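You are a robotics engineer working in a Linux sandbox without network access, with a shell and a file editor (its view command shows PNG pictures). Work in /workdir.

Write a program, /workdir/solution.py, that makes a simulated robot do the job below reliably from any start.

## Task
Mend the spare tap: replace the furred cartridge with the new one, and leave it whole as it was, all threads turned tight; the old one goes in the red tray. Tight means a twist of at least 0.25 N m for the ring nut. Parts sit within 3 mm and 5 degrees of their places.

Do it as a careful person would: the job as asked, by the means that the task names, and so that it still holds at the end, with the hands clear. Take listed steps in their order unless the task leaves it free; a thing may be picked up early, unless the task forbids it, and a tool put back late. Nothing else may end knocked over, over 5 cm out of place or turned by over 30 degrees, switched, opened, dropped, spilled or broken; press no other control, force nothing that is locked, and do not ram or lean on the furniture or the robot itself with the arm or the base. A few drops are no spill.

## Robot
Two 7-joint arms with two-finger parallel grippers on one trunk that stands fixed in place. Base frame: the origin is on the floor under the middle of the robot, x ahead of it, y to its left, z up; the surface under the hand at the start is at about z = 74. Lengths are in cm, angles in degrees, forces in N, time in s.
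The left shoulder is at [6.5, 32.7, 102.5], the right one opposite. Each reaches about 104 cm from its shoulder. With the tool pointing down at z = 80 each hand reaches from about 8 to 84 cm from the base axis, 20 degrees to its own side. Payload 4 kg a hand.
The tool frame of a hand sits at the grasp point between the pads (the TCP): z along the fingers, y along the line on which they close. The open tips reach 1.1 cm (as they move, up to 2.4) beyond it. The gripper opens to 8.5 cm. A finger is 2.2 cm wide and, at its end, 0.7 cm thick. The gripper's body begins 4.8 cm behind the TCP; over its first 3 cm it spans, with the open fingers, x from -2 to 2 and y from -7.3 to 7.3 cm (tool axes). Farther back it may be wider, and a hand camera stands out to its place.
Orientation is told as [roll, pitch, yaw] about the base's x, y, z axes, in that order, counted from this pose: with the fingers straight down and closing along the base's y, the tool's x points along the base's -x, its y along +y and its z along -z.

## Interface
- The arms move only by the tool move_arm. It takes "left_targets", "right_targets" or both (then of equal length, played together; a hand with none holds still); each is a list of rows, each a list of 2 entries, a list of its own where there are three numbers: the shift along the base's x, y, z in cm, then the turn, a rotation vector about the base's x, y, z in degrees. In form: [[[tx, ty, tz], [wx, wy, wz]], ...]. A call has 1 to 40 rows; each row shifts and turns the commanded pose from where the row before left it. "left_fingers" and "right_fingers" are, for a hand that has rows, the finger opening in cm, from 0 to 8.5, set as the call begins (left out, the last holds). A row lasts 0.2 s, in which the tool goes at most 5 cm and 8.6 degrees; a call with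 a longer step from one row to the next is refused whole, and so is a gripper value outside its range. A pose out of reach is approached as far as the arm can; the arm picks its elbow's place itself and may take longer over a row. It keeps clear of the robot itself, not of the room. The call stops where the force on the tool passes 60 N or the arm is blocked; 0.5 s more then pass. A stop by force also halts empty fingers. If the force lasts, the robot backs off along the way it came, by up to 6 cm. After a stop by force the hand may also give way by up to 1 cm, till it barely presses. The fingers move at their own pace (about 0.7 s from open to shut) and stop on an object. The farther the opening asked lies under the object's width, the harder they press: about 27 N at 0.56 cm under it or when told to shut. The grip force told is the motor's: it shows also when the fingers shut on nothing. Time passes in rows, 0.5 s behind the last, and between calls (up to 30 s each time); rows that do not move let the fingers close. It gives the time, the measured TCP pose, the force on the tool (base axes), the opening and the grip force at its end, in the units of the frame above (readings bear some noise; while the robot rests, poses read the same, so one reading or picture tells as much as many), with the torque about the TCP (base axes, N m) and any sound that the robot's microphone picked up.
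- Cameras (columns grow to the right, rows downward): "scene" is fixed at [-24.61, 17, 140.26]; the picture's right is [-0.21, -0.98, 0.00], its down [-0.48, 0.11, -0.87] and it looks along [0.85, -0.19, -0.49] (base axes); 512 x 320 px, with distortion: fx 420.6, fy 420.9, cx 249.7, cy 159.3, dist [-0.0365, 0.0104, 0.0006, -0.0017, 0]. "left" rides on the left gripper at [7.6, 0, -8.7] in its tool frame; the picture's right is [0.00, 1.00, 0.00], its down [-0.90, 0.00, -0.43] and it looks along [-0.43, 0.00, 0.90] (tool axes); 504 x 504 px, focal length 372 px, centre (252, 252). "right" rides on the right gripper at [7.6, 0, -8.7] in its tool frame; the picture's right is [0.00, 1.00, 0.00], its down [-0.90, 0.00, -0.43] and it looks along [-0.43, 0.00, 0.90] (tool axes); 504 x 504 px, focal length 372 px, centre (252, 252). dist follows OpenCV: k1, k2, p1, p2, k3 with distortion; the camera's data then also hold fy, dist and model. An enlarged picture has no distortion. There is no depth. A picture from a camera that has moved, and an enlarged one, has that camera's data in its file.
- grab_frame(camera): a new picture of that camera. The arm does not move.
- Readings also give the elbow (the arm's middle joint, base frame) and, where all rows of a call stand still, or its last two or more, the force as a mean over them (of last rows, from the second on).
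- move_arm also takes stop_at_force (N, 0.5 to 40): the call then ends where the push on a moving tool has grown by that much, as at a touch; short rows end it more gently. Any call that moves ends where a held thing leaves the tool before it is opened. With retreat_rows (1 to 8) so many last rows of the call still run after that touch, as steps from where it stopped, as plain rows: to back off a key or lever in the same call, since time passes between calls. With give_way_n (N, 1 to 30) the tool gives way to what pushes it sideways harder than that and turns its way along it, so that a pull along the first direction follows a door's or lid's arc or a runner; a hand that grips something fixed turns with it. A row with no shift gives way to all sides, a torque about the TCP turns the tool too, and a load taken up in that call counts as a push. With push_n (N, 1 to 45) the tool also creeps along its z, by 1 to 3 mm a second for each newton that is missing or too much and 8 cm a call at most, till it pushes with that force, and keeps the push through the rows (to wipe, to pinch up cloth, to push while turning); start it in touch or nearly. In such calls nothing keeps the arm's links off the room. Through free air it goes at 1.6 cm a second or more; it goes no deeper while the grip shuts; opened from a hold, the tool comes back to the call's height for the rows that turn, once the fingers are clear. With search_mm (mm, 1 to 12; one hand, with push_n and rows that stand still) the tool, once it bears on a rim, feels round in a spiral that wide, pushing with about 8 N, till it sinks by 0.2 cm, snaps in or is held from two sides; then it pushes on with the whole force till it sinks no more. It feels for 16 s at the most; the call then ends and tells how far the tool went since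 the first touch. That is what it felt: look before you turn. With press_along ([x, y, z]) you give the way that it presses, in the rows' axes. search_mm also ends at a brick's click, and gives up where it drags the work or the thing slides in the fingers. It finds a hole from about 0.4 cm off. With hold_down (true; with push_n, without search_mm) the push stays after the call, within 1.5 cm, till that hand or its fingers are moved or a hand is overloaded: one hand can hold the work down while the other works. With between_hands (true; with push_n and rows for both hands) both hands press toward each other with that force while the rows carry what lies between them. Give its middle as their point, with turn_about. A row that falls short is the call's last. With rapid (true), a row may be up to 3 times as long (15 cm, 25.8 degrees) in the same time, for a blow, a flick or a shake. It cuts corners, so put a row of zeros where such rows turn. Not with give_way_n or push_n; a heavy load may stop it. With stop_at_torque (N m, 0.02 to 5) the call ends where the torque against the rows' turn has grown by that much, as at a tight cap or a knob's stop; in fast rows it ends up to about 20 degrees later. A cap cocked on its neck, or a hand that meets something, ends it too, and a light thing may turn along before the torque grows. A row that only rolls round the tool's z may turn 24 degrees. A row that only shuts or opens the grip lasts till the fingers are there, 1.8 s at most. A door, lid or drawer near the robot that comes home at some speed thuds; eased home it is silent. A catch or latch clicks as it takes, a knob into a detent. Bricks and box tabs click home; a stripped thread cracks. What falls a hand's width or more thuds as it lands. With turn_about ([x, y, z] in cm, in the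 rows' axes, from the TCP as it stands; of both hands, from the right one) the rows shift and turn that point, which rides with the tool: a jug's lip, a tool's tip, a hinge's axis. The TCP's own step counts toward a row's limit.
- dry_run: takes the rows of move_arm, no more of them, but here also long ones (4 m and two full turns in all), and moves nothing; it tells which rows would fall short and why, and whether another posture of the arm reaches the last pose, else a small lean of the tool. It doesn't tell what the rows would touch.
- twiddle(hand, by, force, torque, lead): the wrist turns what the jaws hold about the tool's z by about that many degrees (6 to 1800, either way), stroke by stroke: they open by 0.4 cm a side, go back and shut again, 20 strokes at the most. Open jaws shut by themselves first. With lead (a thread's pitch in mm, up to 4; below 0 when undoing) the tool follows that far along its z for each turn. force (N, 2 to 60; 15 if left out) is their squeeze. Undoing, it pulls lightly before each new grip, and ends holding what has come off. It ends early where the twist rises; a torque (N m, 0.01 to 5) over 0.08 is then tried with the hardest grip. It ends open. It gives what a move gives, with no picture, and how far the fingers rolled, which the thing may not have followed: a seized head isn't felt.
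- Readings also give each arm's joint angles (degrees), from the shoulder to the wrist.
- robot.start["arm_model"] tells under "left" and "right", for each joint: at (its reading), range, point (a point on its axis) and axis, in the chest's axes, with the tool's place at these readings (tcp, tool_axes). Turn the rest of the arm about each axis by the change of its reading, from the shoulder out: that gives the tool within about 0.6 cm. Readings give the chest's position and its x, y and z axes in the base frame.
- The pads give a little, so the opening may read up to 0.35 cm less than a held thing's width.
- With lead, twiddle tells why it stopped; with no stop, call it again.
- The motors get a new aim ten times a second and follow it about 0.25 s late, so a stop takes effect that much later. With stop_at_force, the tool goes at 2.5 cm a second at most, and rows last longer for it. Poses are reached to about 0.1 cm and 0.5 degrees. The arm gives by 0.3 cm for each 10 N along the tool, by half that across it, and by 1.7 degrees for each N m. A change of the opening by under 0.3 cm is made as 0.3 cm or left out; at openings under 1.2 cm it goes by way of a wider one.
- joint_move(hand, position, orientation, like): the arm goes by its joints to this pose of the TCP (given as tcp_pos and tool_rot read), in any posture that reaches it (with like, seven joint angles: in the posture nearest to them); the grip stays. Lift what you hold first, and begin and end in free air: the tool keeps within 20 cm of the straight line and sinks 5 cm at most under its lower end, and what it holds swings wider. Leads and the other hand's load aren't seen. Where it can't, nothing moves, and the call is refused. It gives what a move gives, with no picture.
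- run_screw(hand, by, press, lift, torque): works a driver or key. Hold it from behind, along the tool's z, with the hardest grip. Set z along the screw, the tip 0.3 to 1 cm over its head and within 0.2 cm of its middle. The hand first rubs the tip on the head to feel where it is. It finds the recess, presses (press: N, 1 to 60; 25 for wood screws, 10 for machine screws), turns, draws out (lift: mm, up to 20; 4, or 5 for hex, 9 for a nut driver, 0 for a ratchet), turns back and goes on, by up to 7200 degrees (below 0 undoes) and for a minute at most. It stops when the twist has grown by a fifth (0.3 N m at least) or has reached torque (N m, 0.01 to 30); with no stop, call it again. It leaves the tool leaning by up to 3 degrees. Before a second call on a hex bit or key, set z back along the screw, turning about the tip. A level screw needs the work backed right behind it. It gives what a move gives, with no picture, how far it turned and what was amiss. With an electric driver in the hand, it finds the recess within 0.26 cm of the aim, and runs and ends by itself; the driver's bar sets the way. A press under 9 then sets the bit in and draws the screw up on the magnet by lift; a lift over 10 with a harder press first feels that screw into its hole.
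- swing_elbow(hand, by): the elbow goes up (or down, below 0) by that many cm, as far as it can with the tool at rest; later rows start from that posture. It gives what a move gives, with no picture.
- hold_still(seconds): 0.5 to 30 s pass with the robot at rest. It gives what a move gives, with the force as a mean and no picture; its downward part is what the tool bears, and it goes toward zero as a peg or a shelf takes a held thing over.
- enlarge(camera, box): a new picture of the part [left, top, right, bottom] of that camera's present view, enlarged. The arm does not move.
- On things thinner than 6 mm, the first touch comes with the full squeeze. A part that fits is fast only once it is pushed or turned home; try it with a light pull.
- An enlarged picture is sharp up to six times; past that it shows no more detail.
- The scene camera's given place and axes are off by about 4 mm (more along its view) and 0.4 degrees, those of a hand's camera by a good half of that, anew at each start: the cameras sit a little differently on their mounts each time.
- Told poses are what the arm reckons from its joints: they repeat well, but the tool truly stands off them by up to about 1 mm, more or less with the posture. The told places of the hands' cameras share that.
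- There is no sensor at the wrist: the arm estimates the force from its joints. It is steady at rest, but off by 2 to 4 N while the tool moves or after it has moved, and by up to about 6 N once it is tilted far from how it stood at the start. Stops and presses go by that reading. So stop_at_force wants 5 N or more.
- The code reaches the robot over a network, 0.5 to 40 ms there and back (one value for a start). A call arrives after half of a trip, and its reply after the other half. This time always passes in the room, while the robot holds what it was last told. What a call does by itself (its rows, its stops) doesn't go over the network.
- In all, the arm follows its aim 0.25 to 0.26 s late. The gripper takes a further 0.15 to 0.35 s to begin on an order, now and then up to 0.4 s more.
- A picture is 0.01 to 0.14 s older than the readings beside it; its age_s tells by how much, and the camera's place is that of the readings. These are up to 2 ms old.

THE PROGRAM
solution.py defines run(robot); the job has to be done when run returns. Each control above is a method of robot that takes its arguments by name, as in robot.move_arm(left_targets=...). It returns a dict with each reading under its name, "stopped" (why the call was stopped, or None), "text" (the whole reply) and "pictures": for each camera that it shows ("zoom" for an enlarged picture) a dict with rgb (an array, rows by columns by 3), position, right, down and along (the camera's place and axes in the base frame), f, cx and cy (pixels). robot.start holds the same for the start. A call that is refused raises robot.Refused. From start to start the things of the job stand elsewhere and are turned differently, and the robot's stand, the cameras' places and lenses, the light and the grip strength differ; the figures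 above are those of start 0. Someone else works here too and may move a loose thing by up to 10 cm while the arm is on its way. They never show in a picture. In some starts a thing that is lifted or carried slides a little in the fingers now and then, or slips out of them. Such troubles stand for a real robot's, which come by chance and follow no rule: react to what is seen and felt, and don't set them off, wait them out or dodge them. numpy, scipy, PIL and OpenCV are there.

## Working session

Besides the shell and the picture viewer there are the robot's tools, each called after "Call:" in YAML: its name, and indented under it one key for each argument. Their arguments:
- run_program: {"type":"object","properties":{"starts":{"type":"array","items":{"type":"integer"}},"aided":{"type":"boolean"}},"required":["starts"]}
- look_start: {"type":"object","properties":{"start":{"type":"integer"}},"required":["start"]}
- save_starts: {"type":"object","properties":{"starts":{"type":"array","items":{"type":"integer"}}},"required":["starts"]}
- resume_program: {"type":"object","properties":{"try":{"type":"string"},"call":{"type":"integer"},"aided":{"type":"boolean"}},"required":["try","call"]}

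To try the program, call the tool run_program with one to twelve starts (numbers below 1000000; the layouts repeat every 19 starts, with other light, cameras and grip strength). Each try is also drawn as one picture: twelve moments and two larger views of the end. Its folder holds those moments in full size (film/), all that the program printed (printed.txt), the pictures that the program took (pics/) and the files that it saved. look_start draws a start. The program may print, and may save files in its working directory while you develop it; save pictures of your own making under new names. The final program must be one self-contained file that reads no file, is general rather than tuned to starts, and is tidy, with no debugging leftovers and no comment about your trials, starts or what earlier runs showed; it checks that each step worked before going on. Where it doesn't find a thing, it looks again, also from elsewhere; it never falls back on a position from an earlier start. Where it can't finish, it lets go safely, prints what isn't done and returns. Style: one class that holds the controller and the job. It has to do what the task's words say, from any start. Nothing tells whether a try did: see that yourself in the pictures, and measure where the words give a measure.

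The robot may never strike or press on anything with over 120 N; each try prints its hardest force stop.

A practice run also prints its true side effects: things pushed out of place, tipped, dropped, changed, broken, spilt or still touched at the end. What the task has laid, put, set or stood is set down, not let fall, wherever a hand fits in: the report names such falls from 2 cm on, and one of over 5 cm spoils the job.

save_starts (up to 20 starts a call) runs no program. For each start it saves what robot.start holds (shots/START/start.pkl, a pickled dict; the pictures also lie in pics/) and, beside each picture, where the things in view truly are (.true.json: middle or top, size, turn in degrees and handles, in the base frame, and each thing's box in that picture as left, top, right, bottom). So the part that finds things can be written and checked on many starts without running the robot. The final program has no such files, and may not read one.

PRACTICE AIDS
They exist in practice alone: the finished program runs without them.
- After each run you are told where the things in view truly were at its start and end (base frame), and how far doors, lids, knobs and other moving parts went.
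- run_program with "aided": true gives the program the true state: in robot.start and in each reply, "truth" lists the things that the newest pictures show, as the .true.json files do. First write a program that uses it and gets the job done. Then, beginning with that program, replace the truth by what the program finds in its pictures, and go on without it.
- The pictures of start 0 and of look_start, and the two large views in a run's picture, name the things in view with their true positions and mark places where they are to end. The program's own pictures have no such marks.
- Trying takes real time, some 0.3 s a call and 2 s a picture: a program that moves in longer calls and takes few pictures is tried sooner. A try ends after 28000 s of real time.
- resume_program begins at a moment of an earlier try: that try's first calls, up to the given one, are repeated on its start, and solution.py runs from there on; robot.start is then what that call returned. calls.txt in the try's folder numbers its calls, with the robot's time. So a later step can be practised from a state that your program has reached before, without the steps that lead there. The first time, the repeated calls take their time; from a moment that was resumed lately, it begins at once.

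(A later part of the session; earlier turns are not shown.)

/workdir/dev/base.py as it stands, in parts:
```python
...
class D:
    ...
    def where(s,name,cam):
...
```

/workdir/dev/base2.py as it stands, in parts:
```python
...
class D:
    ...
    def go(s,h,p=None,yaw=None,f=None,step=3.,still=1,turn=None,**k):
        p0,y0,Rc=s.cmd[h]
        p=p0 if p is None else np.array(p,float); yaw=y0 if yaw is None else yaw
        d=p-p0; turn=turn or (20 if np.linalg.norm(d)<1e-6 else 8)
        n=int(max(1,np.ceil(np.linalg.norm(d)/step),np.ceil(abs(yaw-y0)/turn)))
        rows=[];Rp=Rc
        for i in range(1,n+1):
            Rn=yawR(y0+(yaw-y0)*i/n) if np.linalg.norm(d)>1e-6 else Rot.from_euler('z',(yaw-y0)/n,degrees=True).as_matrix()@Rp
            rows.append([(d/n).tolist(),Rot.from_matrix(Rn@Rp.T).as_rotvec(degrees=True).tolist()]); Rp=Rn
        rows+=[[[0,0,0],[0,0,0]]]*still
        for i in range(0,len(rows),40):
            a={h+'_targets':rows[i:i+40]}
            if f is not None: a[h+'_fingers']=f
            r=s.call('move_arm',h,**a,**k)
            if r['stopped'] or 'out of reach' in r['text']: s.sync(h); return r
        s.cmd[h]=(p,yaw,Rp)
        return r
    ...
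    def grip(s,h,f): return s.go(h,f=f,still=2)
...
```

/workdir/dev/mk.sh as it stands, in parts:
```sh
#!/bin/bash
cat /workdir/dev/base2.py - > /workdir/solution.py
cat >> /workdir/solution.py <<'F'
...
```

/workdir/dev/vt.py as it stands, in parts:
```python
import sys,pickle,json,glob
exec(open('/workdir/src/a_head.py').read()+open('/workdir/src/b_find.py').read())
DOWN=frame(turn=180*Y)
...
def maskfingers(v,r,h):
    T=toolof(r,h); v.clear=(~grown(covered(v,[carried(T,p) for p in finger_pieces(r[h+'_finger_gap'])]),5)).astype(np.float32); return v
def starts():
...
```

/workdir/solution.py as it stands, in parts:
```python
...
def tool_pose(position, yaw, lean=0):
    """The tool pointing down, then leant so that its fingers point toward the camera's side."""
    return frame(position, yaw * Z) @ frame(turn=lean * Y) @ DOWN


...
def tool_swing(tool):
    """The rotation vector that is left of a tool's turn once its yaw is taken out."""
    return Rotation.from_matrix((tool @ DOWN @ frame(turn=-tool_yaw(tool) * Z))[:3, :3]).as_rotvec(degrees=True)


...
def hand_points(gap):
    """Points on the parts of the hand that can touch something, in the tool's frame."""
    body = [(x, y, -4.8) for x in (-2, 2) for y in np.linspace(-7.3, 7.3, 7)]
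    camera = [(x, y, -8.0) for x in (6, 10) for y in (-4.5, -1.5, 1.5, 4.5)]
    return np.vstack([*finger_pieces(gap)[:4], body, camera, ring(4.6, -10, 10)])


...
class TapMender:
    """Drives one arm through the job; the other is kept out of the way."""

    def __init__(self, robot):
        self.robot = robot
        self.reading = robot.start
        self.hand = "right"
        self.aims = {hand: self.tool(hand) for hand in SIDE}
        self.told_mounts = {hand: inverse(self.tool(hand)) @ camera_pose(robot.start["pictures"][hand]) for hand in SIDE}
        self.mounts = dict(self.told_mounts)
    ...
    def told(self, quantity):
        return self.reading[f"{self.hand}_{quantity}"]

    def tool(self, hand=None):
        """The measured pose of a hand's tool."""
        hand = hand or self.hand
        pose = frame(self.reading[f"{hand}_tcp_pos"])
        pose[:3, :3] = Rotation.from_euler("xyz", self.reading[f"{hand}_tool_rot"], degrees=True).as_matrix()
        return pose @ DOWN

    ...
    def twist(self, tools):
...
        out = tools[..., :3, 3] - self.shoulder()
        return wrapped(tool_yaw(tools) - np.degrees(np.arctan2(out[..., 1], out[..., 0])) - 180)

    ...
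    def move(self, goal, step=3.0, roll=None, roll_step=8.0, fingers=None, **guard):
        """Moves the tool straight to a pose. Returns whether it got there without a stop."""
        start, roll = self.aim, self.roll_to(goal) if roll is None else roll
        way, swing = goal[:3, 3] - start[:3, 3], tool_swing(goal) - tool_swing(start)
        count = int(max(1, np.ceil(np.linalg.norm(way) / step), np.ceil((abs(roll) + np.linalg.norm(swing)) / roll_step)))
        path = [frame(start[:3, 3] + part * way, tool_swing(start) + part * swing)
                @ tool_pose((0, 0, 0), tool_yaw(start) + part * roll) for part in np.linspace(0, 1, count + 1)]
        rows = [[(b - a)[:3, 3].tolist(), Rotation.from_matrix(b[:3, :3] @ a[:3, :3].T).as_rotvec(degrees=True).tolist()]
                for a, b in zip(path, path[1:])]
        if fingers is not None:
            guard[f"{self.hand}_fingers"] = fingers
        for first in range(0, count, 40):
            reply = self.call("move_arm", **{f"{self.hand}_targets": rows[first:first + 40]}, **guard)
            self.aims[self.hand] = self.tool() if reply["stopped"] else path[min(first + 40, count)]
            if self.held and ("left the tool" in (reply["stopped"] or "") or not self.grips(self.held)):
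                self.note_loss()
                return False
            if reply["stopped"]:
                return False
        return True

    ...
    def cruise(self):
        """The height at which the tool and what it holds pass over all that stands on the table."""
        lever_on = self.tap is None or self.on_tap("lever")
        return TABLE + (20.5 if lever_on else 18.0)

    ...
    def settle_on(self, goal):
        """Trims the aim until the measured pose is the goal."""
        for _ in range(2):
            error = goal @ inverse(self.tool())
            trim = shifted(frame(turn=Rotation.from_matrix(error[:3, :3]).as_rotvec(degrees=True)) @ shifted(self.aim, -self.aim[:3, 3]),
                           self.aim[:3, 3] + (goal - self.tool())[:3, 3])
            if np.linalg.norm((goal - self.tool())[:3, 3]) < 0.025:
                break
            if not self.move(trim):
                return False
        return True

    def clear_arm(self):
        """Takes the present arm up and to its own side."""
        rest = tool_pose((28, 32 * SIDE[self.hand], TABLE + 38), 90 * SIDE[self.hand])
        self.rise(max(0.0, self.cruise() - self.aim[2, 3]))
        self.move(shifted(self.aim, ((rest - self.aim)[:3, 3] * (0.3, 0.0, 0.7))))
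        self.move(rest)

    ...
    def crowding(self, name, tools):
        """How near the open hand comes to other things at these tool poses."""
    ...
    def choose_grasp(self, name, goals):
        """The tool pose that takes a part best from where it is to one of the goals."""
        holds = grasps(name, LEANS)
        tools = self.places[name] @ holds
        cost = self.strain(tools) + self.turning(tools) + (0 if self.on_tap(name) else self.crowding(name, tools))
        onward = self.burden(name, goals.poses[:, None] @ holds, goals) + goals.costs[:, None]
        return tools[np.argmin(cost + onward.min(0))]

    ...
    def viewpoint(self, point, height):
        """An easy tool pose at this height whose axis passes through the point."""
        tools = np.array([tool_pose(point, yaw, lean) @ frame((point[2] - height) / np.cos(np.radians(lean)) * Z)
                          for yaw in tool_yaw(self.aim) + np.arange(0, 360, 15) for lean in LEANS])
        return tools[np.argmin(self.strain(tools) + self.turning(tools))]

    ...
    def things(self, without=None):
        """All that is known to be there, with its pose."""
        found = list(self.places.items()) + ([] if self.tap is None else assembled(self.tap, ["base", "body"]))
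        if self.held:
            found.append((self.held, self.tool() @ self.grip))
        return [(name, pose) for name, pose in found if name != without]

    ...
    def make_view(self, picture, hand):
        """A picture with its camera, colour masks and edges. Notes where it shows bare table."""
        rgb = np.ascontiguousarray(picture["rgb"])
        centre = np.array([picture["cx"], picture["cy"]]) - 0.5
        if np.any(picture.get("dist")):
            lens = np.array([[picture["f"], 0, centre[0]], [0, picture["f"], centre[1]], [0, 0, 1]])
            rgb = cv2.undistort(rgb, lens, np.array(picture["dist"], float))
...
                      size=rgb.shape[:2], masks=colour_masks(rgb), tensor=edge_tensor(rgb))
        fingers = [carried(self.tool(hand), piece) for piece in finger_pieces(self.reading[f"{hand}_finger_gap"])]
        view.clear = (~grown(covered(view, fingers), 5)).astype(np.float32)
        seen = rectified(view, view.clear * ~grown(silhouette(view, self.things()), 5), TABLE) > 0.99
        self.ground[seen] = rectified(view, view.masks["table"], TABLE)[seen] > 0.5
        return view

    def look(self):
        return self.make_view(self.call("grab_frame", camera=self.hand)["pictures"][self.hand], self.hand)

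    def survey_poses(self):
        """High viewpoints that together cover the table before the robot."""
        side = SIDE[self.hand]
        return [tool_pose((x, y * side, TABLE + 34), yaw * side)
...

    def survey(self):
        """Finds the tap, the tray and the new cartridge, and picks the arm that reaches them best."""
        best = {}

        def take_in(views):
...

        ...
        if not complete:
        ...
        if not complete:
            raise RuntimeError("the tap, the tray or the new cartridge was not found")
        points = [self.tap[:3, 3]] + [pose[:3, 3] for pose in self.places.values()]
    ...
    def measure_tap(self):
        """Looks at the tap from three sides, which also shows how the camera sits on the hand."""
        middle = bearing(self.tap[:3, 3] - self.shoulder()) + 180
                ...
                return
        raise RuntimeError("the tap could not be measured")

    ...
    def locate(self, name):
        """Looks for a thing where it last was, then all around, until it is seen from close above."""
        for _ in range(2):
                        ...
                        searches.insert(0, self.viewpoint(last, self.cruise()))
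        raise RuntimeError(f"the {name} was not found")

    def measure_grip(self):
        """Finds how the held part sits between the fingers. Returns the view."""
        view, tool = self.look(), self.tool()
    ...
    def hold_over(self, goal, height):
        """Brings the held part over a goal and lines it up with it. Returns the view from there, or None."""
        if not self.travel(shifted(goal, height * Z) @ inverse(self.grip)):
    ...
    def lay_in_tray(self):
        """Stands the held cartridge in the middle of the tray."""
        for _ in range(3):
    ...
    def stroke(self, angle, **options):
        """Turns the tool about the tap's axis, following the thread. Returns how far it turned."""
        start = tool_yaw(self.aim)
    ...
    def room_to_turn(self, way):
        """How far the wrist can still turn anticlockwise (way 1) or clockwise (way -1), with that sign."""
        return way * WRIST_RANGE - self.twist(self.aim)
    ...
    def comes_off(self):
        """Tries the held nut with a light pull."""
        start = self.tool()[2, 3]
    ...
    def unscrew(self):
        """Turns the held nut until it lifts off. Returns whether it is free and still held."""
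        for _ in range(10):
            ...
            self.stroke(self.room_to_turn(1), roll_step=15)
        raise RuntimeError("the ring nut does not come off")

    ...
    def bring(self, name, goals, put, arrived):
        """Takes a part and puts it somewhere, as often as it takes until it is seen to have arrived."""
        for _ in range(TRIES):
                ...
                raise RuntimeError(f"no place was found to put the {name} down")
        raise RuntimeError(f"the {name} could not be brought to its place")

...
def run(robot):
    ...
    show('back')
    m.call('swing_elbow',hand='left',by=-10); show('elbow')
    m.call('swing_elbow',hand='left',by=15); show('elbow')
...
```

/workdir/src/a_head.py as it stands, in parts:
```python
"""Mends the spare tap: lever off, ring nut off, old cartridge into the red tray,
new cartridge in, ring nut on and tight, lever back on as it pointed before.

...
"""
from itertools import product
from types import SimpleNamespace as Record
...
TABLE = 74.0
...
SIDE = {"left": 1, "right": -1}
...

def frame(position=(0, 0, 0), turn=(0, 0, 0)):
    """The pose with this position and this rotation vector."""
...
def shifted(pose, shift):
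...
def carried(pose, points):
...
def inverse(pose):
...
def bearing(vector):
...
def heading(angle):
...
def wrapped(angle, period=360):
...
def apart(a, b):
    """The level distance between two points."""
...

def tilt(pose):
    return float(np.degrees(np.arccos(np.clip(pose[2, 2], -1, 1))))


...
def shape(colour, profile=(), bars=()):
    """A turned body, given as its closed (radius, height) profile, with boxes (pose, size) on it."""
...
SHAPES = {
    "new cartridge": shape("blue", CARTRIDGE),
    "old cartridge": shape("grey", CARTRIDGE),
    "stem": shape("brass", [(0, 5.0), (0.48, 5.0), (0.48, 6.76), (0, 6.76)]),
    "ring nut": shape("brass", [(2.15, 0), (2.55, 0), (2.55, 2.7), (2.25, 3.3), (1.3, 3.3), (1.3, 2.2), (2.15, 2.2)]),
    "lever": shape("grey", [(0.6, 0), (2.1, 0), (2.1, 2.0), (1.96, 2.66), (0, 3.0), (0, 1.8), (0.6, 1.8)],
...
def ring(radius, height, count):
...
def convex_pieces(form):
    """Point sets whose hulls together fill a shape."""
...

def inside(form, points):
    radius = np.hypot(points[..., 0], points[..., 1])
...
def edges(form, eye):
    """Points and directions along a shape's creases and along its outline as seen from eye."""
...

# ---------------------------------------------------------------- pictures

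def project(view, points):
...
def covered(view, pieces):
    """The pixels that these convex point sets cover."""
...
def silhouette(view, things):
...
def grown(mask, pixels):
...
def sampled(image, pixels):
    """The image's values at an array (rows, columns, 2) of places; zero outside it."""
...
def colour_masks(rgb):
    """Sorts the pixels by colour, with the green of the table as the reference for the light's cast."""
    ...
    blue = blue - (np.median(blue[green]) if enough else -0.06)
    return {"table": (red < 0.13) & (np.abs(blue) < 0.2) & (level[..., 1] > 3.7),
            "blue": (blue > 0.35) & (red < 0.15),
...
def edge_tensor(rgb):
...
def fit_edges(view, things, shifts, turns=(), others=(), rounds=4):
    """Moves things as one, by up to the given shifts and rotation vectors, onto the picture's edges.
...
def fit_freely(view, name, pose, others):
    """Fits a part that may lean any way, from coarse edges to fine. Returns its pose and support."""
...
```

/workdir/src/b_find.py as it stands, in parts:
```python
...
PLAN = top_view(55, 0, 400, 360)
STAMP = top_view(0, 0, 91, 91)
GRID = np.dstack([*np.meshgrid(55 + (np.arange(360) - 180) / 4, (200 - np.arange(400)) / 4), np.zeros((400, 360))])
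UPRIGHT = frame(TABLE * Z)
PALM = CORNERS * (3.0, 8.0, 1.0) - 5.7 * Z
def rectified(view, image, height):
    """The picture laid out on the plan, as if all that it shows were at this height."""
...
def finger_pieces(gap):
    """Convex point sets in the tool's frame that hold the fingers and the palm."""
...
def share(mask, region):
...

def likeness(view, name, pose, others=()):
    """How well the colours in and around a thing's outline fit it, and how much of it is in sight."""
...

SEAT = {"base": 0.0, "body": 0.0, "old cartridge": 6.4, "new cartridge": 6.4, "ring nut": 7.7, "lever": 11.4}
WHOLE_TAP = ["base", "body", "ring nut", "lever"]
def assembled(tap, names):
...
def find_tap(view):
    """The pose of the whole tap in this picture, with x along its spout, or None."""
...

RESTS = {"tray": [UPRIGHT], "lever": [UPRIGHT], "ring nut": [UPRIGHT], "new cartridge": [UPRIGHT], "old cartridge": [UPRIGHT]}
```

```bash
cd /workdir && cp -r src tmp/src_old && python3 - <<'E'
def sub(f,a,b,n=1):
    s=open(f).read(); assert s.count(a)>=1,(f,a); open(f,'w').write(s.replace(a,b) if n==0 else s.replace(a,b,n))
A,B,C='src/a_head.py','src/b_find.py','src/c_job.py'
sub(A,"(1.3, 2.2), (2.15, 2.2)","(1.3, 2.7), (2.15, 2.7)")
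sub(A,'''def inside(form, points):''','''def outline(name):
    return np.vstack(convex_pieces(SHAPES[name]))


def inside(form, points):''')
sub(A,'''"table": (red < 0.13) & (np.abs(blue) < 0.2) & (level[..., 1] > 3.7),''','''"table": (red < 0.24) & (np.abs(blue) < 0.2) & (level[..., 1] > 3.7),''')
sub(A,'''def tilt(pose):
    return float(np.degrees(np.arccos(np.clip(pose[2, 2], -1, 1))))
''','''def tilt(poses):
    return np.degrees(np.arccos(np.clip(poses[..., 2, 2], -1, 1)))


def turn_between(a, b):
    """The rotation vector that turns pose a into pose b."""
    return Rotation.from_matrix(b[:3, :3] @ a[:3, :3].T).as_rotvec(degrees=True)
''')
s=open(B).read()
head=s[:s.index('def likeness(')]
tap=s[s.index('SEAT = {'):s.index('RESTS = {')]
open(B,'w').write(head+'''def resting(name, *turns):
    """A part turned by these rotation vectors, one after the other, with its lowest point on the table."""
    pose = np.eye(4)
    for turn in turns:
        pose = frame(turn=turn) @ pose
    return shifted(pose, (TABLE - carried(pose, outline(name))[:, 2].min()) * Z)


LEVER_ON_SIDE = [resting("lever", -8 * side * Z, 90 * side * X) for side in (-1, 1)]
RESTS = {"tray": [UPRIGHT],
         "lever": [UPRIGHT, resting("lever", 187 * Y), *LEVER_ON_SIDE],
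         "ring nut": [UPRIGHT, resting("ring nut", 90 * Y), resting("ring nut", 180 * Y)],
         "old cartridge": [UPRIGHT, resting("old cartridge", 90 * Y)],
         "new cartridge": [UPRIGHT, resting("new cartridge", 90 * Y)]}


def rated(view, name, pose, support, others):
    """A fitted pose with how well the colours in and around its outline agree, and how much is in sight."""
    whole = silhouette(view, [(name, pose)])
    hiding = [] if pose[2, 3] > TABLE + 5 else others
    free = (view.clear > 0) & ~silhouette(view, hiding)
    body, around = whole & free, grown(whole, 9) & ~grown(whole, 3) & free
    coloured = view.masks[SHAPES[name].colour]
    colour = -0.7 * share(coloured, around)
    if name.endswith("cartridge"):
        stem = silhouette(view, [("stem", pose)]) & free
        body &= ~stem
        colour -= max(0.0, 0.4 - share(view.masks["brass"] | view.masks["wood"], stem)) * (stem.sum() > 150)
    colour += share(coloured, body)
    pixels = project(view, carried(pose, outline(name)))
    sight = share(free, whole) * np.mean((pixels >= 0).all(1) & (pixels < view.size[::-1]).all(1))
    return Record(pose=pose, support=support, colour=colour, sight=sight, score=colour + 3 * support)


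def is_round(name, pose):
    """Whether a thing in this pose looks the same however it is turned on the table."""
    return not SHAPES[name].bars and abs(pose[2, 2]) > 0.99


def match(view, name, pose, others):
    """Fits and rates a loose thing near this pose, keeping its height and lean."""
    turns = [] if is_round(name, pose) else [9 * Z]
    return rated(view, name, *fit_edges(view, [(name, pose)], [1.1 * X, 1.1 * Y], turns, others), others)


def proposals(view, name, rest, free):
    """The poses where the outline of a thing resting so stands out best in its colour."""
    height = np.median(carried(rest, outline(name))[:, 2]) + 0.4
    plan = rectified(view, (2.0 * view.masks[SHAPES[name].colour] - 1) * free, height)
    yaws, layers = [0] if is_round(name, rest) else range(0, 360, 10), []
    for yaw in yaws:
        stamp = silhouette(STAMP, [(name, frame(turn=yaw * Z) @ rest)])
        around = grown(stamp, 5) & ~grown(stamp, 2)
        layers.append(cv2.filter2D(plan, -1, (stamp / stamp.sum() - 0.6 * around / around.sum()).astype(np.float32)))
    layers, poses = np.array(layers), []
    while len(poses) < 4 and layers.max() > 0.45:
        layer, row, column = np.unravel_index(layers.argmax(), layers.shape)
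        poses.append(frame(GRID[row, column], yaws[layer] * Z) @ rest)
        alike = np.abs(wrapped(np.array(yaws) - yaws[layer])) < 100
        layers[alike, max(row - 14, 0):row + 15, max(column - 14, 0):column + 15] = 0
    return poses


def table_matches(view, name, others):
    """Matches for a loose thing anywhere on the table, in each of its resting poses."""
    free = (view.clear > 0) & ~silhouette(view, others)
    return [match(view, name, pose, others) for rest in RESTS[name] for pose in proposals(view, name, rest, free)]


def is_plain(found):
    return found.support > 0.57 and found.colour > 0.3 and found.sight > 0.6


def best_match(view, name, matches, others):
    """The best credible match, or None. Where none is plain, the part may lean on something."""
    likely = sorted((m for m in matches if m.colour > 0.2 and m.sight > 0.35), key=lambda m: -m.score)
    credible = [m for m in likely if m.support > 0.42 and m.score > 1.85]
    if name != "tray" and not any(map(is_plain, credible[:1])):
        for start in [m for m in likely if m.sight > 0.6][:2]:
            found = rated(view, name, *fit_freely(view, name, start.pose, others), others)
            lowest = carried(found.pose, outline(name))[:, 2].min()
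            if found.support > max(0.52, start.support + 0.06) and found.colour > 0.3 and lowest > TABLE - 0.6:
                found.pose = shifted(found.pose, max(0.0, TABLE - lowest) * Z)
                credible.append(found)
    return max(credible, key=lambda m: m.score, default=None)


'''+tap+'''def tap_matches(view, name, tap, others):
    """Matches for a part on the tap's axis, seated or not."""
    seat = tap @ frame(SEAT[name] * Z)
    if not sampled(view.clear, project(view, seat[None, None, :3, 3]))[0, 0] and apart(seat[:3, 3], view.camera[:3, 3]) > 12:
        return []
    matches = []
    for yaw, lift in product(range(0, 360, 20) if name == "lever" else [0], (0.3, 1.3, 2.3)):
        pose, support = fit_edges(view, [(name, seat @ frame(lift * Z, yaw * Z))], [0.05 * X, 0.05 * Y, 0.6 * Z],
                                  [11 * Z] * (name == "lever"), others)
        matches.append(rated(view, name, pose, support, others))
        if support > 0.55:
            break
    return matches
''')
E
cat > src/c_job.py <<'E'


# ---------------------------------------------------------------- the hand

DOWN = frame(turn=180 * Y)
UPPER_ARM, FOREARM, WRIST_LENGTH = 42.1, 31.5, 31.0
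WRIST_RANGE = 105
PITCH = 0.15
TRAY_FLOOR = 0.4
FIRM_TWIST = 0.33
TRIES = 12
STILL = [[0, 0, 0], [0, 0, 0]]
# width: between the pads; opening: to pass round it; tips: the fingers' ends over its underside;
# middle: where it is held when it has tumbled; entry: how far over its seat it first meets the tap
PARTS = {"lever": Record(width=4.2, opening=6.4, tips=0.25, middle=0.8, entry=1.8),
         "ring nut": Record(width=5.05, opening=7.0, tips=0.4, middle=1.6, entry=2.8),
         "old cartridge": Record(width=3.5, opening=5.8, tips=2.7, middle=2.3, entry=2.2),
         "new cartridge": Record(width=3.5, opening=5.8, tips=2.7, middle=2.3, entry=2.2)}


def tool_pose(position, yaw, lean=0):
    """The tool pointing down, then leant so that its fingers point toward the camera's side."""
    return frame(position, yaw * Z) @ frame(turn=lean * Y) @ DOWN


def tool_yaw(tools):
    turn = tools @ DOWN
    return np.degrees(np.arctan2(turn[..., 1, 0] - turn[..., 0, 1], turn[..., 0, 0] + turn[..., 1, 1]))


def tool_lean(tools):
    return 180 - tilt(tools)


def tool_swing(tool):
    """The rotation vector that is left of a tool's turn once its yaw is taken out."""
    return turn_between(tool_pose((0, 0, 0), tool_yaw(tool)), tool)


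def camera_pose(picture):
    pose = frame(picture["position"])
    pose[:3, :3] = Rotation.from_matrix(np.array([picture[axis] for axis in ("right", "down", "along")]).T).as_matrix()
    return pose


def grasps(name, tumbled):
    """Tool poses in a part's frame that hold it across its diameter, clear of the lever's handle."""
    part, lever = PARTS[name], name == "lever"
    if tumbled:
        ways = product((82, 90, 98, 262, 270, 278), range(90, 271, 10)) if lever else product([0], range(0, 360, 5))
        return np.array([tool_pose(part.middle * Z, yaw, lean) @ frame(-1.8 * Z) for yaw, lean in ways])
    leans = np.arange(-32, 33, 8)
    heights = part.tips + 0.9 * np.cos(np.radians(leans)) + 1.1 * np.abs(np.sin(np.radians(leans)))
    return np.array([tool_pose(height * Z, yaw, lean) @ frame(-1.4 * Z)
                     for yaw in ((0, 180) if lever else [0]) for lean, height in zip(leans, heights)])


def stances(name):
    """The ways to leave a part on the table, with a cost each: upright, tipping upright, or on its side."""
    tipping = {"lever": 25 * X, "ring nut": 25 * Y}.get(name, 15 * Y)
    sides = {"lever": LEVER_ON_SIDE, "ring nut": [resting("ring nut", turn * Y) for turn in (-90, 90)]}.get(name, [])
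    return [(UPRIGHT, 0)] + [(resting(name, side * tipping), 6) for side in (-1, 1)] + [(pose, 20) for pose in sides]


def hand_points(gap):
    """Points on the parts of the hand that can touch something, in the tool's frame."""
    body = [(x, y, -4.8) for x in (-2, 2) for y in np.linspace(-7.3, 7.3, 7)]
    camera = [(x, y, -8.0) for x in (6, 10) for y in (-4.5, -1.5, 1.5, 4.5)]
    return np.vstack([*finger_pieces(gap)[:4], body, camera, *[ring(4.8, -back, 8) for back in (10, 17, 24, 31)]])


def clearances(heights, poses, points):
    """For each pose: how far the points that it carries stay from all on the plan that reaches up to them."""
    levels = TABLE + np.arange(0.0, 17.0, 0.5)
    maps = np.array([cv2.distanceTransform((heights <= level).astype(np.uint8), cv2.DIST_L2, 3) / 4 for level in levels])
    found = []
    for some in np.array_split(poses, len(poses) // 2000 + 1):
        placed = points @ np.swapaxes(some[:, :3, :3], 1, 2) + some[:, None, :3, 3]
        level = np.clip((placed[..., 2] - TABLE - 0.4) // 0.5, 0, len(levels) - 1).astype(int)
        column, row = np.moveaxis(np.clip(project(PLAN, placed).round(), 0, np.array(PLAN.size[::-1]) - 1).astype(int), -1, 0)
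        found.append(np.where(placed[..., 2] > TABLE + 0.1, np.minimum(maps[level, row, column], 20), -5).min(1))
    return np.concatenate(found)


def require(condition, trouble):
    """Ends the present attempt at a step unless the condition holds."""
    if not condition:
        raise InterruptedError(trouble)


class TapMender:
    """Drives one arm through the job; the other is kept out of the way."""

    def __init__(self, robot):
        self.robot = robot
        self.reading = robot.start
        self.hand = "right"
        self.aims = {hand: self.tool(hand) for hand in SIDE}
        self.told_mounts = {hand: inverse(self.tool(hand)) @ camera_pose(robot.start["pictures"][hand]) for hand in SIDE}
        self.mounts = dict(self.told_mounts)
        self.ground = np.zeros(PLAN.size, bool)
        self.sightings = []
        self.tap = None
        self.places = {}
        self.held = None
        self.grip = None
        self.missed_grasps = []
        self.tight = False
        self.snapped = False

    # ------------------------------------------------------------ moving

    def call(self, control, **arguments):
        self.reading = {**self.reading, **getattr(self.robot, control)(**arguments)}
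        if self.reading["stopped"] or "out of reach" in self.reading["text"] or "push_n" in arguments:
            self.aims[self.hand] = self.tool()
            return False
        return True

    def told(self, quantity):
        return self.reading[f"{self.hand}_{quantity}"]

    def tool(self, hand=None):
        """The measured pose of a hand's tool."""
        hand = hand or self.hand
        pose = frame(self.reading[f"{hand}_tcp_pos"])
        pose[:3, :3] = Rotation.from_euler("xyz", self.reading[f"{hand}_tool_rot"], degrees=True).as_matrix()
        return pose @ DOWN

    @property
    def aim(self):
        return self.aims[self.hand]

    def shoulder(self, hand=None):
        return np.array([6.5, 32.7 * SIDE[hand or self.hand], 102.5])

    def twist(self, tools):
        """How far these tool poses are turned from the middle of the wrist's range."""
        out = tools[..., :3, 3] - self.shoulder()
        return wrapped(tool_yaw(tools) - np.degrees(np.arctan2(out[..., 1], out[..., 0])) - 180)

    def roll_to(self, goal):
        """The change of yaw that leads to the goal within the wrist's range."""
        sweep = bearing(goal[:3, 3] - self.shoulder()) - bearing(self.aim[:3, 3] - self.shoulder())
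        return wrapped(sweep) + self.twist(goal) - self.twist(self.aim)

    def move(self, goal, step=3.0, roll=None, roll_step=8.0, fingers=None, **guard):
        """Moves the tool straight to a pose. Returns whether it got there without a stop."""
        start, roll = self.aim, self.roll_to(goal) if roll is None else roll
        way, swing = goal[:3, 3] - start[:3, 3], tool_swing(goal) - tool_swing(start)
        count = int(max(1, np.ceil(np.linalg.norm(way) / step), np.ceil((abs(roll) + np.linalg.norm(swing)) / roll_step)))
        path = [frame(start[:3, 3] + part * way, tool_swing(start) + part * swing)
                @ tool_pose((0, 0, 0), tool_yaw(start) + part * roll) for part in np.linspace(0, 1, count + 1)]
        rows = [[(b - a)[:3, 3].tolist(), turn_between(a, b).tolist()] for a, b in zip(path, path[1:])]
        if fingers is not None:
            guard[f"{self.hand}_fingers"] = fingers
        for first in range(0, count, 40):
            arrived = self.call("move_arm", **{f"{self.hand}_targets": rows[first:first + 40]}, **guard)
            if arrived:
                self.aims[self.hand] = path[min(first + 40, count)]
            self.check_hold()
            if not arrived:
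                return False
        return True

    def rise(self, height, **options):
        return self.move(shifted(self.aim, height * Z), roll=0, **options)

    def set_fingers(self, opening):
        self.call("move_arm", **{f"{self.hand}_targets": [STILL] * 3, f"{self.hand}_fingers": opening})

    def cruise(self):
        """The height at which the tool and what it holds pass over all that stands on the table."""
        lever_on = self.tap is None or self.on_tap("lever")
        return TABLE + (20.5 if lever_on else 19.0)

    def travel(self, goal, fingers=None):
        """Goes up, across and down to a pose in free air. Returns whether it got there."""
        here, there, way = self.aim[2, 3], goal[2, 3], apart(self.aim[:3, 3], goal[:3, 3])
        far = way > 1.5 or np.linalg.norm(turn_between(self.aim, goal)) > 12
        height = max(there, self.cruise() if far else here, min(here, TABLE + 30) if way > 12 else 0)
        if min(height, self.cruise()) > here + 0.5:
            self.rise(min(height, self.cruise()) - here)
        if far and self.aim[2, 3] < self.cruise() - 3:
            return False
        over = shifted(goal, (height - there) * Z)
        if far and max(tool_lean(self.aim), tool_lean(goal)) > 35:
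            for pose in (self.aim, over):
                self.move(tool_pose(pose[:3, 3], tool_yaw(pose)))
        if not self.move(over, fingers=fingers) and self.reading["stopped"]:
            return False
        return np.allclose(self.aim, goal, atol=0.01) or self.move(goal, step=2.0)

    def settle_on(self, goal):
        """Trims the aim until the measured pose is the goal."""
        for _ in range(2):
            error = (goal - self.tool())[:3, 3]
            if np.linalg.norm(error) < 0.04:
                break
            self.move(frame(self.aim[:3, 3] + error, turn_between(self.tool(), goal)) @ shifted(self.aim, -self.aim[:3, 3]))

    def clear_arm(self):
        """Takes the present arm up and to its own side."""
        rest = tool_pose((28, 32 * SIDE[self.hand], TABLE + 38), 90 * SIDE[self.hand])
        self.rise(max(0.0, self.cruise() - self.aim[2, 3]))
        self.move(tool_pose(self.aim[:3, 3] + (rest - self.aim)[:3, 3] * (0.3, 0.0, 0.7), tool_yaw(self.aim)))
        self.move(rest)

    # ------------------------------------------------------------ choosing poses

    def strain(self, tools):
        """How awkward these tool poses, and the heights over them, are for the arm with its elbow up."""
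        wrist = tools[..., :3, 3] - WRIST_LENGTH * tools[..., :3, 2] - self.shoulder()
        wrist[..., 2] += np.maximum(self.cruise() - tools[..., 2, 3], 0)
        reach, level = np.linalg.norm(wrist, axis=-1), np.hypot(wrist[..., 0], wrist[..., 1])
        slope = np.arctan2(wrist[..., 2], level) - np.arccos(
            np.clip((FOREARM ** 2 + reach ** 2 - UPPER_ARM ** 2) / (2 * FOREARM * reach), -1, 1))
        outward = (tools[..., :2, 2] * wrist[..., :2]).sum(-1) / level
        bend = np.degrees(np.arccos(np.clip(outward * np.cos(slope) + tools[..., 2, 2] * np.sin(slope), -1, 1)))
        lean, twist = tool_lean(tools), np.abs(self.twist(tools))
        return (5 * np.maximum(reach - (UPPER_ARM + FOREARM - 2.1), 0) + np.maximum(28 - reach, 0) + np.maximum(bend - 108, 0)
                + lean / 12 + 2 * np.maximum(lean - 67, 0) + (lean > 35) * np.maximum(55 - twist, 0) / 12
                + np.maximum(twist - 90, 0) ** 2 / 600)

    def height_maps(self, without):
        """The heights on the plan of the known things, and those to allow for all else that is not bare table."""
        known, prints = np.zeros(PLAN.size), np.zeros(PLAN.size, bool)
        for name, pose in self.things():
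            for piece in convex_pieces(SHAPES[name]):
                points = carried(pose, piece)
                area = covered(PLAN, [points])
                prints |= area
                if name != without:
                    known = np.maximum(known, area * points[:, 2].max())
        unknown = TABLE + np.maximum(np.linalg.norm((GRID - self.tap[:3, 3])[..., :2], axis=-1) - 18, 5)
        return known, ~(self.ground | grown(prints, 4)) * unknown

    def burden(self, name, tools, on_tap):
        """The cost of these tool poses with the open hand round a part: strain, turning and crowding."""
        cost = self.strain(tools) + np.abs(wrapped(tool_yaw(tools) - tool_yaw(self.aim))) / 400
        easy = cost < 20
        cost[~easy] += 50
        if easy.any() and not on_tap:
            points = hand_points(PARTS[name].opening)
            known, unknown = (clearances(heights, tools[easy], points) for heights in self.height_maps(name))
            cost[easy] += 10 * np.maximum(1.0 - known, 0) + 0.3 * np.maximum(2.5 - known, 0) + 2 * np.maximum(1.5 - unknown, 0)
        return cost

    def choose_grasp(self, name, goals):
        """The tool pose that takes a part best from where it is to one of the goals."""
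        holds = grasps(name, tilt(self.places[name]) > 50)
        spins = np.array([self.places[name] @ frame(turn=yaw * Z) for yaw in ([0] if name == "lever" else range(0, 360, 10))])
        tools = spins[:, None] @ holds
        cost = self.burden(name, tools, self.on_tap(name))
        cost += (self.burden(name, goals.poses[:, None] @ holds, goals.on_tap) + goals.costs[:, None]).min(0)
        for missed in self.missed_grasps:
            if apart(missed[:3, 3], self.places[name][:3, 3]) < 5:
                cost += 3 * np.exp(-2 * ((tools - missed)[..., :3, :3] ** 2).sum((-1, -2)))
        spin, hold = np.unravel_index(cost.argmin(), cost.shape)
        self.places[name] = spins[spin]
        return tools[spin, hold]

    def choose_goal(self, goals):
        """The goal that is best reached with the held part."""
        tools = goals.poses @ inverse(self.grip)
        best = np.argmin(self.burden(self.held, tools, goals.on_tap) + goals.costs)
        require(self.strain(tools[best]) < 16, "the grasp does not suit the goal")
        return goals.poses[best]

    def viewpoint(self, point, height, yaws=range(0, 360, 15)):
        """An easy tool pose at this height whose axis passes through the point."""
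        tools = np.array([tool_pose(point, yaw, lean) @ frame((point[2] - height) / np.cos(np.radians(lean)) * Z)
                          for yaw in tool_yaw(self.aim) + np.array(yaws) for lean in range(0, 33, 8)])
        return tools[np.argmin(self.burden(None, tools, True))]

    def parking_goals(self, name):
        """Free places on the table near the tap, well away from its edge."""
        spots = np.array([frame(self.tap[:3, 3] * (1, 1, 0) + radius * heading(angle), yaw * Z)
                          for radius in np.arange(9, 26, 1.5) for angle in range(0, 360, 10) for yaw in range(0, 360, 30)])
        plain_costs = (0.12 * np.linalg.norm((spots[:, :3, 3] - self.tap[:3, 3])[:, :2], axis=1)
                       + 0.5 * np.maximum(np.linalg.norm((spots[:, :3, 3] - self.shoulder())[:, :2], axis=1) - 63, 0))
        footprint = np.vstack([ring(PARTS[name].width / 2, 1.5, 12)] + [[(x, 0, 3.0) for x in (4, 6, 8)]] * (name == "lever"))
        maps, poses, costs = self.height_maps(name), [], []
        for stance, extra in stances(name):
            points = carried(stance, footprint) * (1, 1, 0) + (TABLE + 0.5) * Z
            known, unknown = (clearances(heights, spots, points) for heights in maps)
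            cost = extra + plain_costs + 0.4 * np.maximum(4.0 - known, 0) ** 2 + 0.13 * np.maximum(8.0 - unknown, 0) ** 2
            best = np.argsort(cost)[:150]
            poses.append(spots[best] @ stance)
            costs.append(cost[best])
        return Record(poses=np.vstack(poses), costs=np.concatenate(costs), on_tap=False)

    def tray_goals(self, name):
        poses = np.array([self.places["tray"] @ frame(TRAY_FLOOR * Z, yaw * Z) for yaw in range(0, 360, 15)])
        return Record(poses=poses, costs=np.zeros(len(poses)), on_tap=False)

    def tap_goals(self, name):
        yaws = [0] if name == "lever" else range(0, 360, 15)
        poses = np.array([self.tap @ frame(SEAT[name] * Z, yaw * Z) for yaw in yaws])
        return Record(poses=poses, costs=np.zeros(len(poses)), on_tap=True)

    # ------------------------------------------------------------ looking

    def things(self, without=()):
        """All that is known to be there, with its pose."""
        found = list(self.places.items()) + ([] if self.tap is None else assembled(self.tap, ["base", "body"]))
        if self.held:
            found.append((self.held, self.tool() @ self.grip))
        return [(name, pose) for name, pose in found if name not in without]

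    def on_tap(self, name):
        if name not in self.places:
            return False
        middle = carried(self.places[name], 2 * Z)
        return apart(middle, self.tap[:3, 3]) < 3 and middle[2] > TABLE + 7

    def make_view(self, picture, hand):
        """A picture with its camera, colour masks and edges. Notes where it shows bare table."""
        rgb = np.ascontiguousarray(picture["rgb"])
        centre = np.array([picture["cx"], picture["cy"]]) - 0.5
        if np.any(picture.get("dist")):
            lens = np.array([[picture["f"], 0, centre[0]], [0, picture["f"], centre[1]], [0, 0, 1]])
            rgb = cv2.undistort(rgb, lens, np.array(picture["dist"], float))
        view = Record(camera=self.tool(hand) @ self.mounts[hand], focal=picture["f"], centre=centre,
                      size=rgb.shape[:2], masks=colour_masks(rgb), tensor=edge_tensor(rgb))
        fingers = [carried(self.tool(hand), piece) for piece in finger_pieces(self.reading[f"{hand}_finger_gap"])]
        view.clear = (~grown(covered(view, fingers), 5)).astype(np.float32)
        seen = rectified(view, view.clear * ~grown(silhouette(view, self.things()), 7), TABLE) > 0.99
        seen &= (GRID + TABLE * Z - view.camera[:3, 3]) @ view.camera[:3, 2] > 1
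        bare = cv2.medianBlur(view.masks["table"].astype(np.uint8), 7)
        self.ground[seen] = rectified(view, bare, TABLE)[seen] > 0.5
        return view

    def look(self):
        self.call("grab_frame", camera=self.hand)
        return self.make_view(self.reading["pictures"][self.hand], self.hand)

    def survey_poses(self):
        """High viewpoints that together cover the table before the robot."""
        side = SIDE[self.hand]
        return [tool_pose((x, y * side, TABLE + 34), yaw * side)
                for x, y, yaw in ((42, -2, 45), (48, -8, 90), (56, 8, 180), (44, 18, 250), (36, 8, 180), (58, 18, 90))]

    def survey(self):
        """Finds the tap, the tray and the new cartridge, and picks the arm that reaches them best."""
        best = {}

        def take_in(views):
            for view in views:
                self.tap = find_tap(view) if self.tap is None else self.tap
            others = [] if self.tap is None else assembled(self.tap, WHOLE_TAP)
            for view, name in product(views, ("tray", "new cartridge")):
                for found in table_matches(view, name, others):
                    rating = found.score + found.sight
                    if min(found.support, found.colour, found.sight) > 0.4 and rating > best.get(name, 0):
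                        best[name], self.places[name] = rating, found.pose
            return self.tap is not None and len(best) == 2

        complete = take_in([self.make_view(self.robot.start["pictures"][hand], hand) for hand in SIDE])
        if not complete:
            self.hand = "left"
            self.clear_arm()
            self.hand = "right"
            for pose in self.survey_poses():
                self.travel(pose)
                if take_in([self.look()]):
                    break
            else:
                raise RuntimeError("the tap, the tray or the new cartridge was not found")
        points = [self.tap[:3, 3]] + [pose[:3, 3] for pose in self.places.values()]
        worker, idle = sorted(SIDE, key=lambda hand: max(apart(point, self.shoulder(hand)) for point in points))
        self.hand = idle
        self.clear_arm()
        self.hand = worker
        self.places.update(assembled(self.tap, ["old cartridge", "ring nut", "lever"]))

    def sight_tap(self):
        """Fits the whole tap in a new picture, to refine its place and the camera's mounting."""
        view, others = self.look(), self.things(without=WHOLE_TAP)
        tap, _ = fit_edges(view, assembled(self.tap, WHOLE_TAP), [X, Y], [4 * Z], others)
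        tap, support = fit_edges(view, assembled(tap, WHOLE_TAP), [0.3 * X, 0.3 * Y, 1.1 * view.camera[:3, 2]],
                                 [1.5 * Z], others, rounds=5)
        if support > 0.35:
            point = carried(inverse(view.camera), carried(tap, 11 * Z))
            self.sightings.append((self.tool() @ self.told_mounts[self.hand], point, bearing(tap[:, 0])))
            self.solve_sightings()

    def solve_sightings(self):
        """Least squares for the error in the camera's mounting (six figures) and the tap's axis (two)."""
        rows = [np.diag([4, 4, 2, 230, 230, 230, 0, 0])]
        values = [np.zeros(8)]
        for camera, point, _ in self.sightings:
            axes, ray = camera[:3, :3], camera[:3, :3] @ point / np.linalg.norm(point)
            weight = 50 * np.eye(3) - 38 * np.outer(ray, ray)
            rows.append(weight @ np.hstack([axes, axes @ np.cross(np.eye(3), point).T, -np.eye(3)[:, :2]]))
            values.append(weight @ ((TABLE + 11) * Z - carried(camera, point)))
        solution = np.linalg.lstsq(np.vstack(rows), np.concatenate(values), rcond=None)[0]
        self.mounts[self.hand] = self.told_mounts[self.hand] @ frame(solution[:3], np.degrees(solution[3:6]))
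        self.tap = frame((*solution[6:], TABLE), bearing(sum(heading(yaw) for _, _, yaw in self.sightings)) * Z)
        self.places.update(assembled(self.tap, ["old cartridge", "ring nut", "lever"]))

    def measure_tap(self):
        """Looks at the tap from three sides, which also shows how the camera sits on the hand."""
        middle = bearing(self.tap[:3, 3] - self.shoulder()) + 180
        for turn in (-110, 0, 110, 55, -55):
            self.travel(tool_pose(self.tap[:3, 3] + 21 * Z, middle + turn * SIDE[self.hand]), fingers=8.5)
            self.sight_tap()
            if len(self.sightings) == 3:
                return
        raise RuntimeError("the tap could not be measured")

    def recognise(self, name, anywhere=True):
        """Looks for a thing in a new picture, first where it is expected. Returns whether it was seen."""
        view, others = self.look(), self.things(without=(name, "tray", "base"))
        searches = [lambda: [match(view, name, self.places[name], others)]]
        if anywhere:
            searches.append(lambda: table_matches(view, name, others))
        if anywhere and name in PARTS:
            searches.insert(0 if self.on_tap(name) else 2, lambda: tap_matches(view, name, self.tap, others))
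        matches = []
        for search in searches:
            matches += search()
            if any(map(is_plain, matches)):
                break
        found = best_match(view, name, matches, others)
        self.note("find", name, found)
        if found:
            self.places[name] = found.pose
        return found is not None

    def middle(self, name):
        return carried(self.places[name], 1.5 * Z)

    def locate(self, name):
        """Looks for a thing where it last was, then all around, until it is seen from close above."""
        last = self.middle(name)
        wider = [self.viewpoint(point, height, range(turn - 20, turn + 21, 20))
                 for point, height in ((last, TABLE + 32), (self.tap[:3, 3] + 9 * Z, TABLE + 23)) for turn in (0, 120, 240)]
        searches = [self.viewpoint(last, self.cruise()), *wider, *self.survey_poses()]
        for _ in range(20):
            if not searches:
                break
            self.travel(searches.pop(0), fingers=None if self.held else 8.5)
            if self.recognise(name):
                offset = carried(inverse(self.tool()), self.middle(name))
                if np.hypot(*offset[:2]) < 3.5 and self.aim[2, 3] < self.cruise() + 1:
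                    return
                searches.insert(0, self.viewpoint(self.middle(name), self.cruise()))
        raise RuntimeError(f"the {name} was not found")

    def measure_grip(self):
        """Finds how the held part sits between the fingers."""
        view, tool, name = self.look(), self.tool(), self.held
        view.clear = 1 - covered(view, [carried(tool, PALM)]).astype(np.float32)
        pose = tool @ self.grip
        across, along = np.cross(tool[:3, 1], pose[:3, 2]), pose[:3, 2]
        turns = [along] * (name == "lever")
        pose, support = fit_edges(view, [(name, pose)], [0.7 * across, 0.9 * along], [14 * t for t in turns])
        if support < 0.5:
            swung, swung_support = fit_edges(view, [(name, pose)], [0.5 * across, 0.5 * along],
                                             [14 * tool[:3, 1]] + [6 * t for t in turns], rounds=5)
            pose = swung if swung_support > support + 0.06 else pose
        pose, support = fit_edges(view, [(name, pose)], [0.12 * across, 0.12 * along, 0.12 * tool[:3, 1]], [2 * t for t in turns])
        self.note("grip", name, pose, support)
        if support > 0.35:
            self.grip = inverse(tool) @ pose

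    # ------------------------------------------------------------ handling

    def grips(self, name):
        return abs(self.told("finger_gap") - PARTS[name].width) < 0.45

    def check_hold(self):
        """Ends the attempt if the held part is gone; it will be looked for under the hand."""
        name = self.held
        if name and ("left the tool" in (self.reading["stopped"] or "") or not self.grips(name)):
            self.let_go()
            pose = self.places[name]
            self.places[name] = frame((*pose[:2, 3], TABLE + SEAT[name] * self.on_tap(name)), bearing(pose[:, 0]) * Z)
            raise InterruptedError("it slipped out of the fingers")

    def close_on(self, name):
        self.set_fingers(0)
        if not self.grips(name):
            self.set_fingers(PARTS[name].opening)
            raise InterruptedError("the fingers did not close on it")
        self.held, self.grip = name, inverse(self.tool()) @ self.places.pop(name)
        self.grip[1, 3] = 0

    def let_go(self):
        name, self.held = self.held, None
        self.places[name] = self.tool() @ self.grip
        self.set_fingers(PARTS[name].opening)

    def take(self, name, goals):
        """Takes a part and lifts it free, checking on the way down that it is still there."""
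        on_tap, grasp = self.on_tap(name), self.choose_grasp(name, goals)
        self.missed_grasps.append(grasp)
        hover = max(carried(self.places[name], outline(name))[:, 2].max() + 2.2 - grasp[2, 3], 1.5)
        require(self.travel(shifted(grasp, hover * Z), fingers=PARTS[name].opening), "the way to it is blocked")
        for _ in range(1 if on_tap else 2):
            before = self.places[name]
            if not on_tap:
                require(self.recognise(name, anywhere=False), "it is no longer where it was seen")
            shift, turn = self.middle(name) - carried(before, 1.5 * Z), turn_between(before, self.places[name])
            require(np.linalg.norm(shift) < 1.3, "it has moved")
            grasp = frame(self.middle(name), (name == "lever") * turn[2] * Z) @ frame(-carried(before, 1.5 * Z)) @ grasp
            self.places[name] = frame(self.middle(name), (name == "lever") * turn[2] * Z) @ frame(-carried(before, 1.5 * Z)) @ before
            require(self.move(grasp, step=0.5, stop_at_force=9), "the fingers met something")
        if on_tap:
            self.settle_on(grasp)
        self.close_on(name)
        self.missed_grasps.clear()
        if on_tap and name == "ring nut":
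            self.unscrew()
        self.rise(1.5, step=0.1 if on_tap else 0.3)

    def hold_over(self, goal, height):
        """Brings the held part over a goal and lines it up with it."""
        require(self.travel(shifted(goal, height * Z) @ inverse(self.grip)), "the way to its goal is blocked")
        self.measure_grip()
        target = shifted(goal, height * Z) @ inverse(self.grip)
        require(self.move(target), "the way to its goal is blocked")
        self.settle_on(target)

    def height_over(self, goal):
        return (self.tool() @ self.grip)[2, 3] - goal[2, 3]

    def lower(self, goal, slack):
        """Lowers the held part until it bears on something, slowly from this height over the goal on."""
        gap = self.height_over(goal)
        if gap <= slack + 0.1 or self.rise(slack - gap, step=0.5, stop_at_force=8):
            self.rise(-min(gap, slack) - 0.4, step=0.08, stop_at_force=6)

    def set_down(self, goal):
        """Stands the held part at the goal and draws the hand back."""
        self.hold_over(goal, 3.0)
        self.lower(goal, 0.5)
        self.note("setdown", self.height_over(goal))
        if self.height_over(goal) > 0.6:
            self.ground &= ~grown(silhouette(PLAN, [(self.held, goal)]), 4)
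            raise InterruptedError("it met something on the way down")
        name = self.held
        self.let_go()
        self.places[name] = goal
        self.move(self.aim @ frame(-3 * Z), step=1.0)

    def pass_over(self, goal):
        """Carries the held part to a place high over the goal, from where the camera sees it."""
        tool = goal @ inverse(self.grip)
        require(self.travel(shifted(tool, (self.cruise() - tool[2, 3]) * Z)), "the way to its goal is blocked")

    def park(self):
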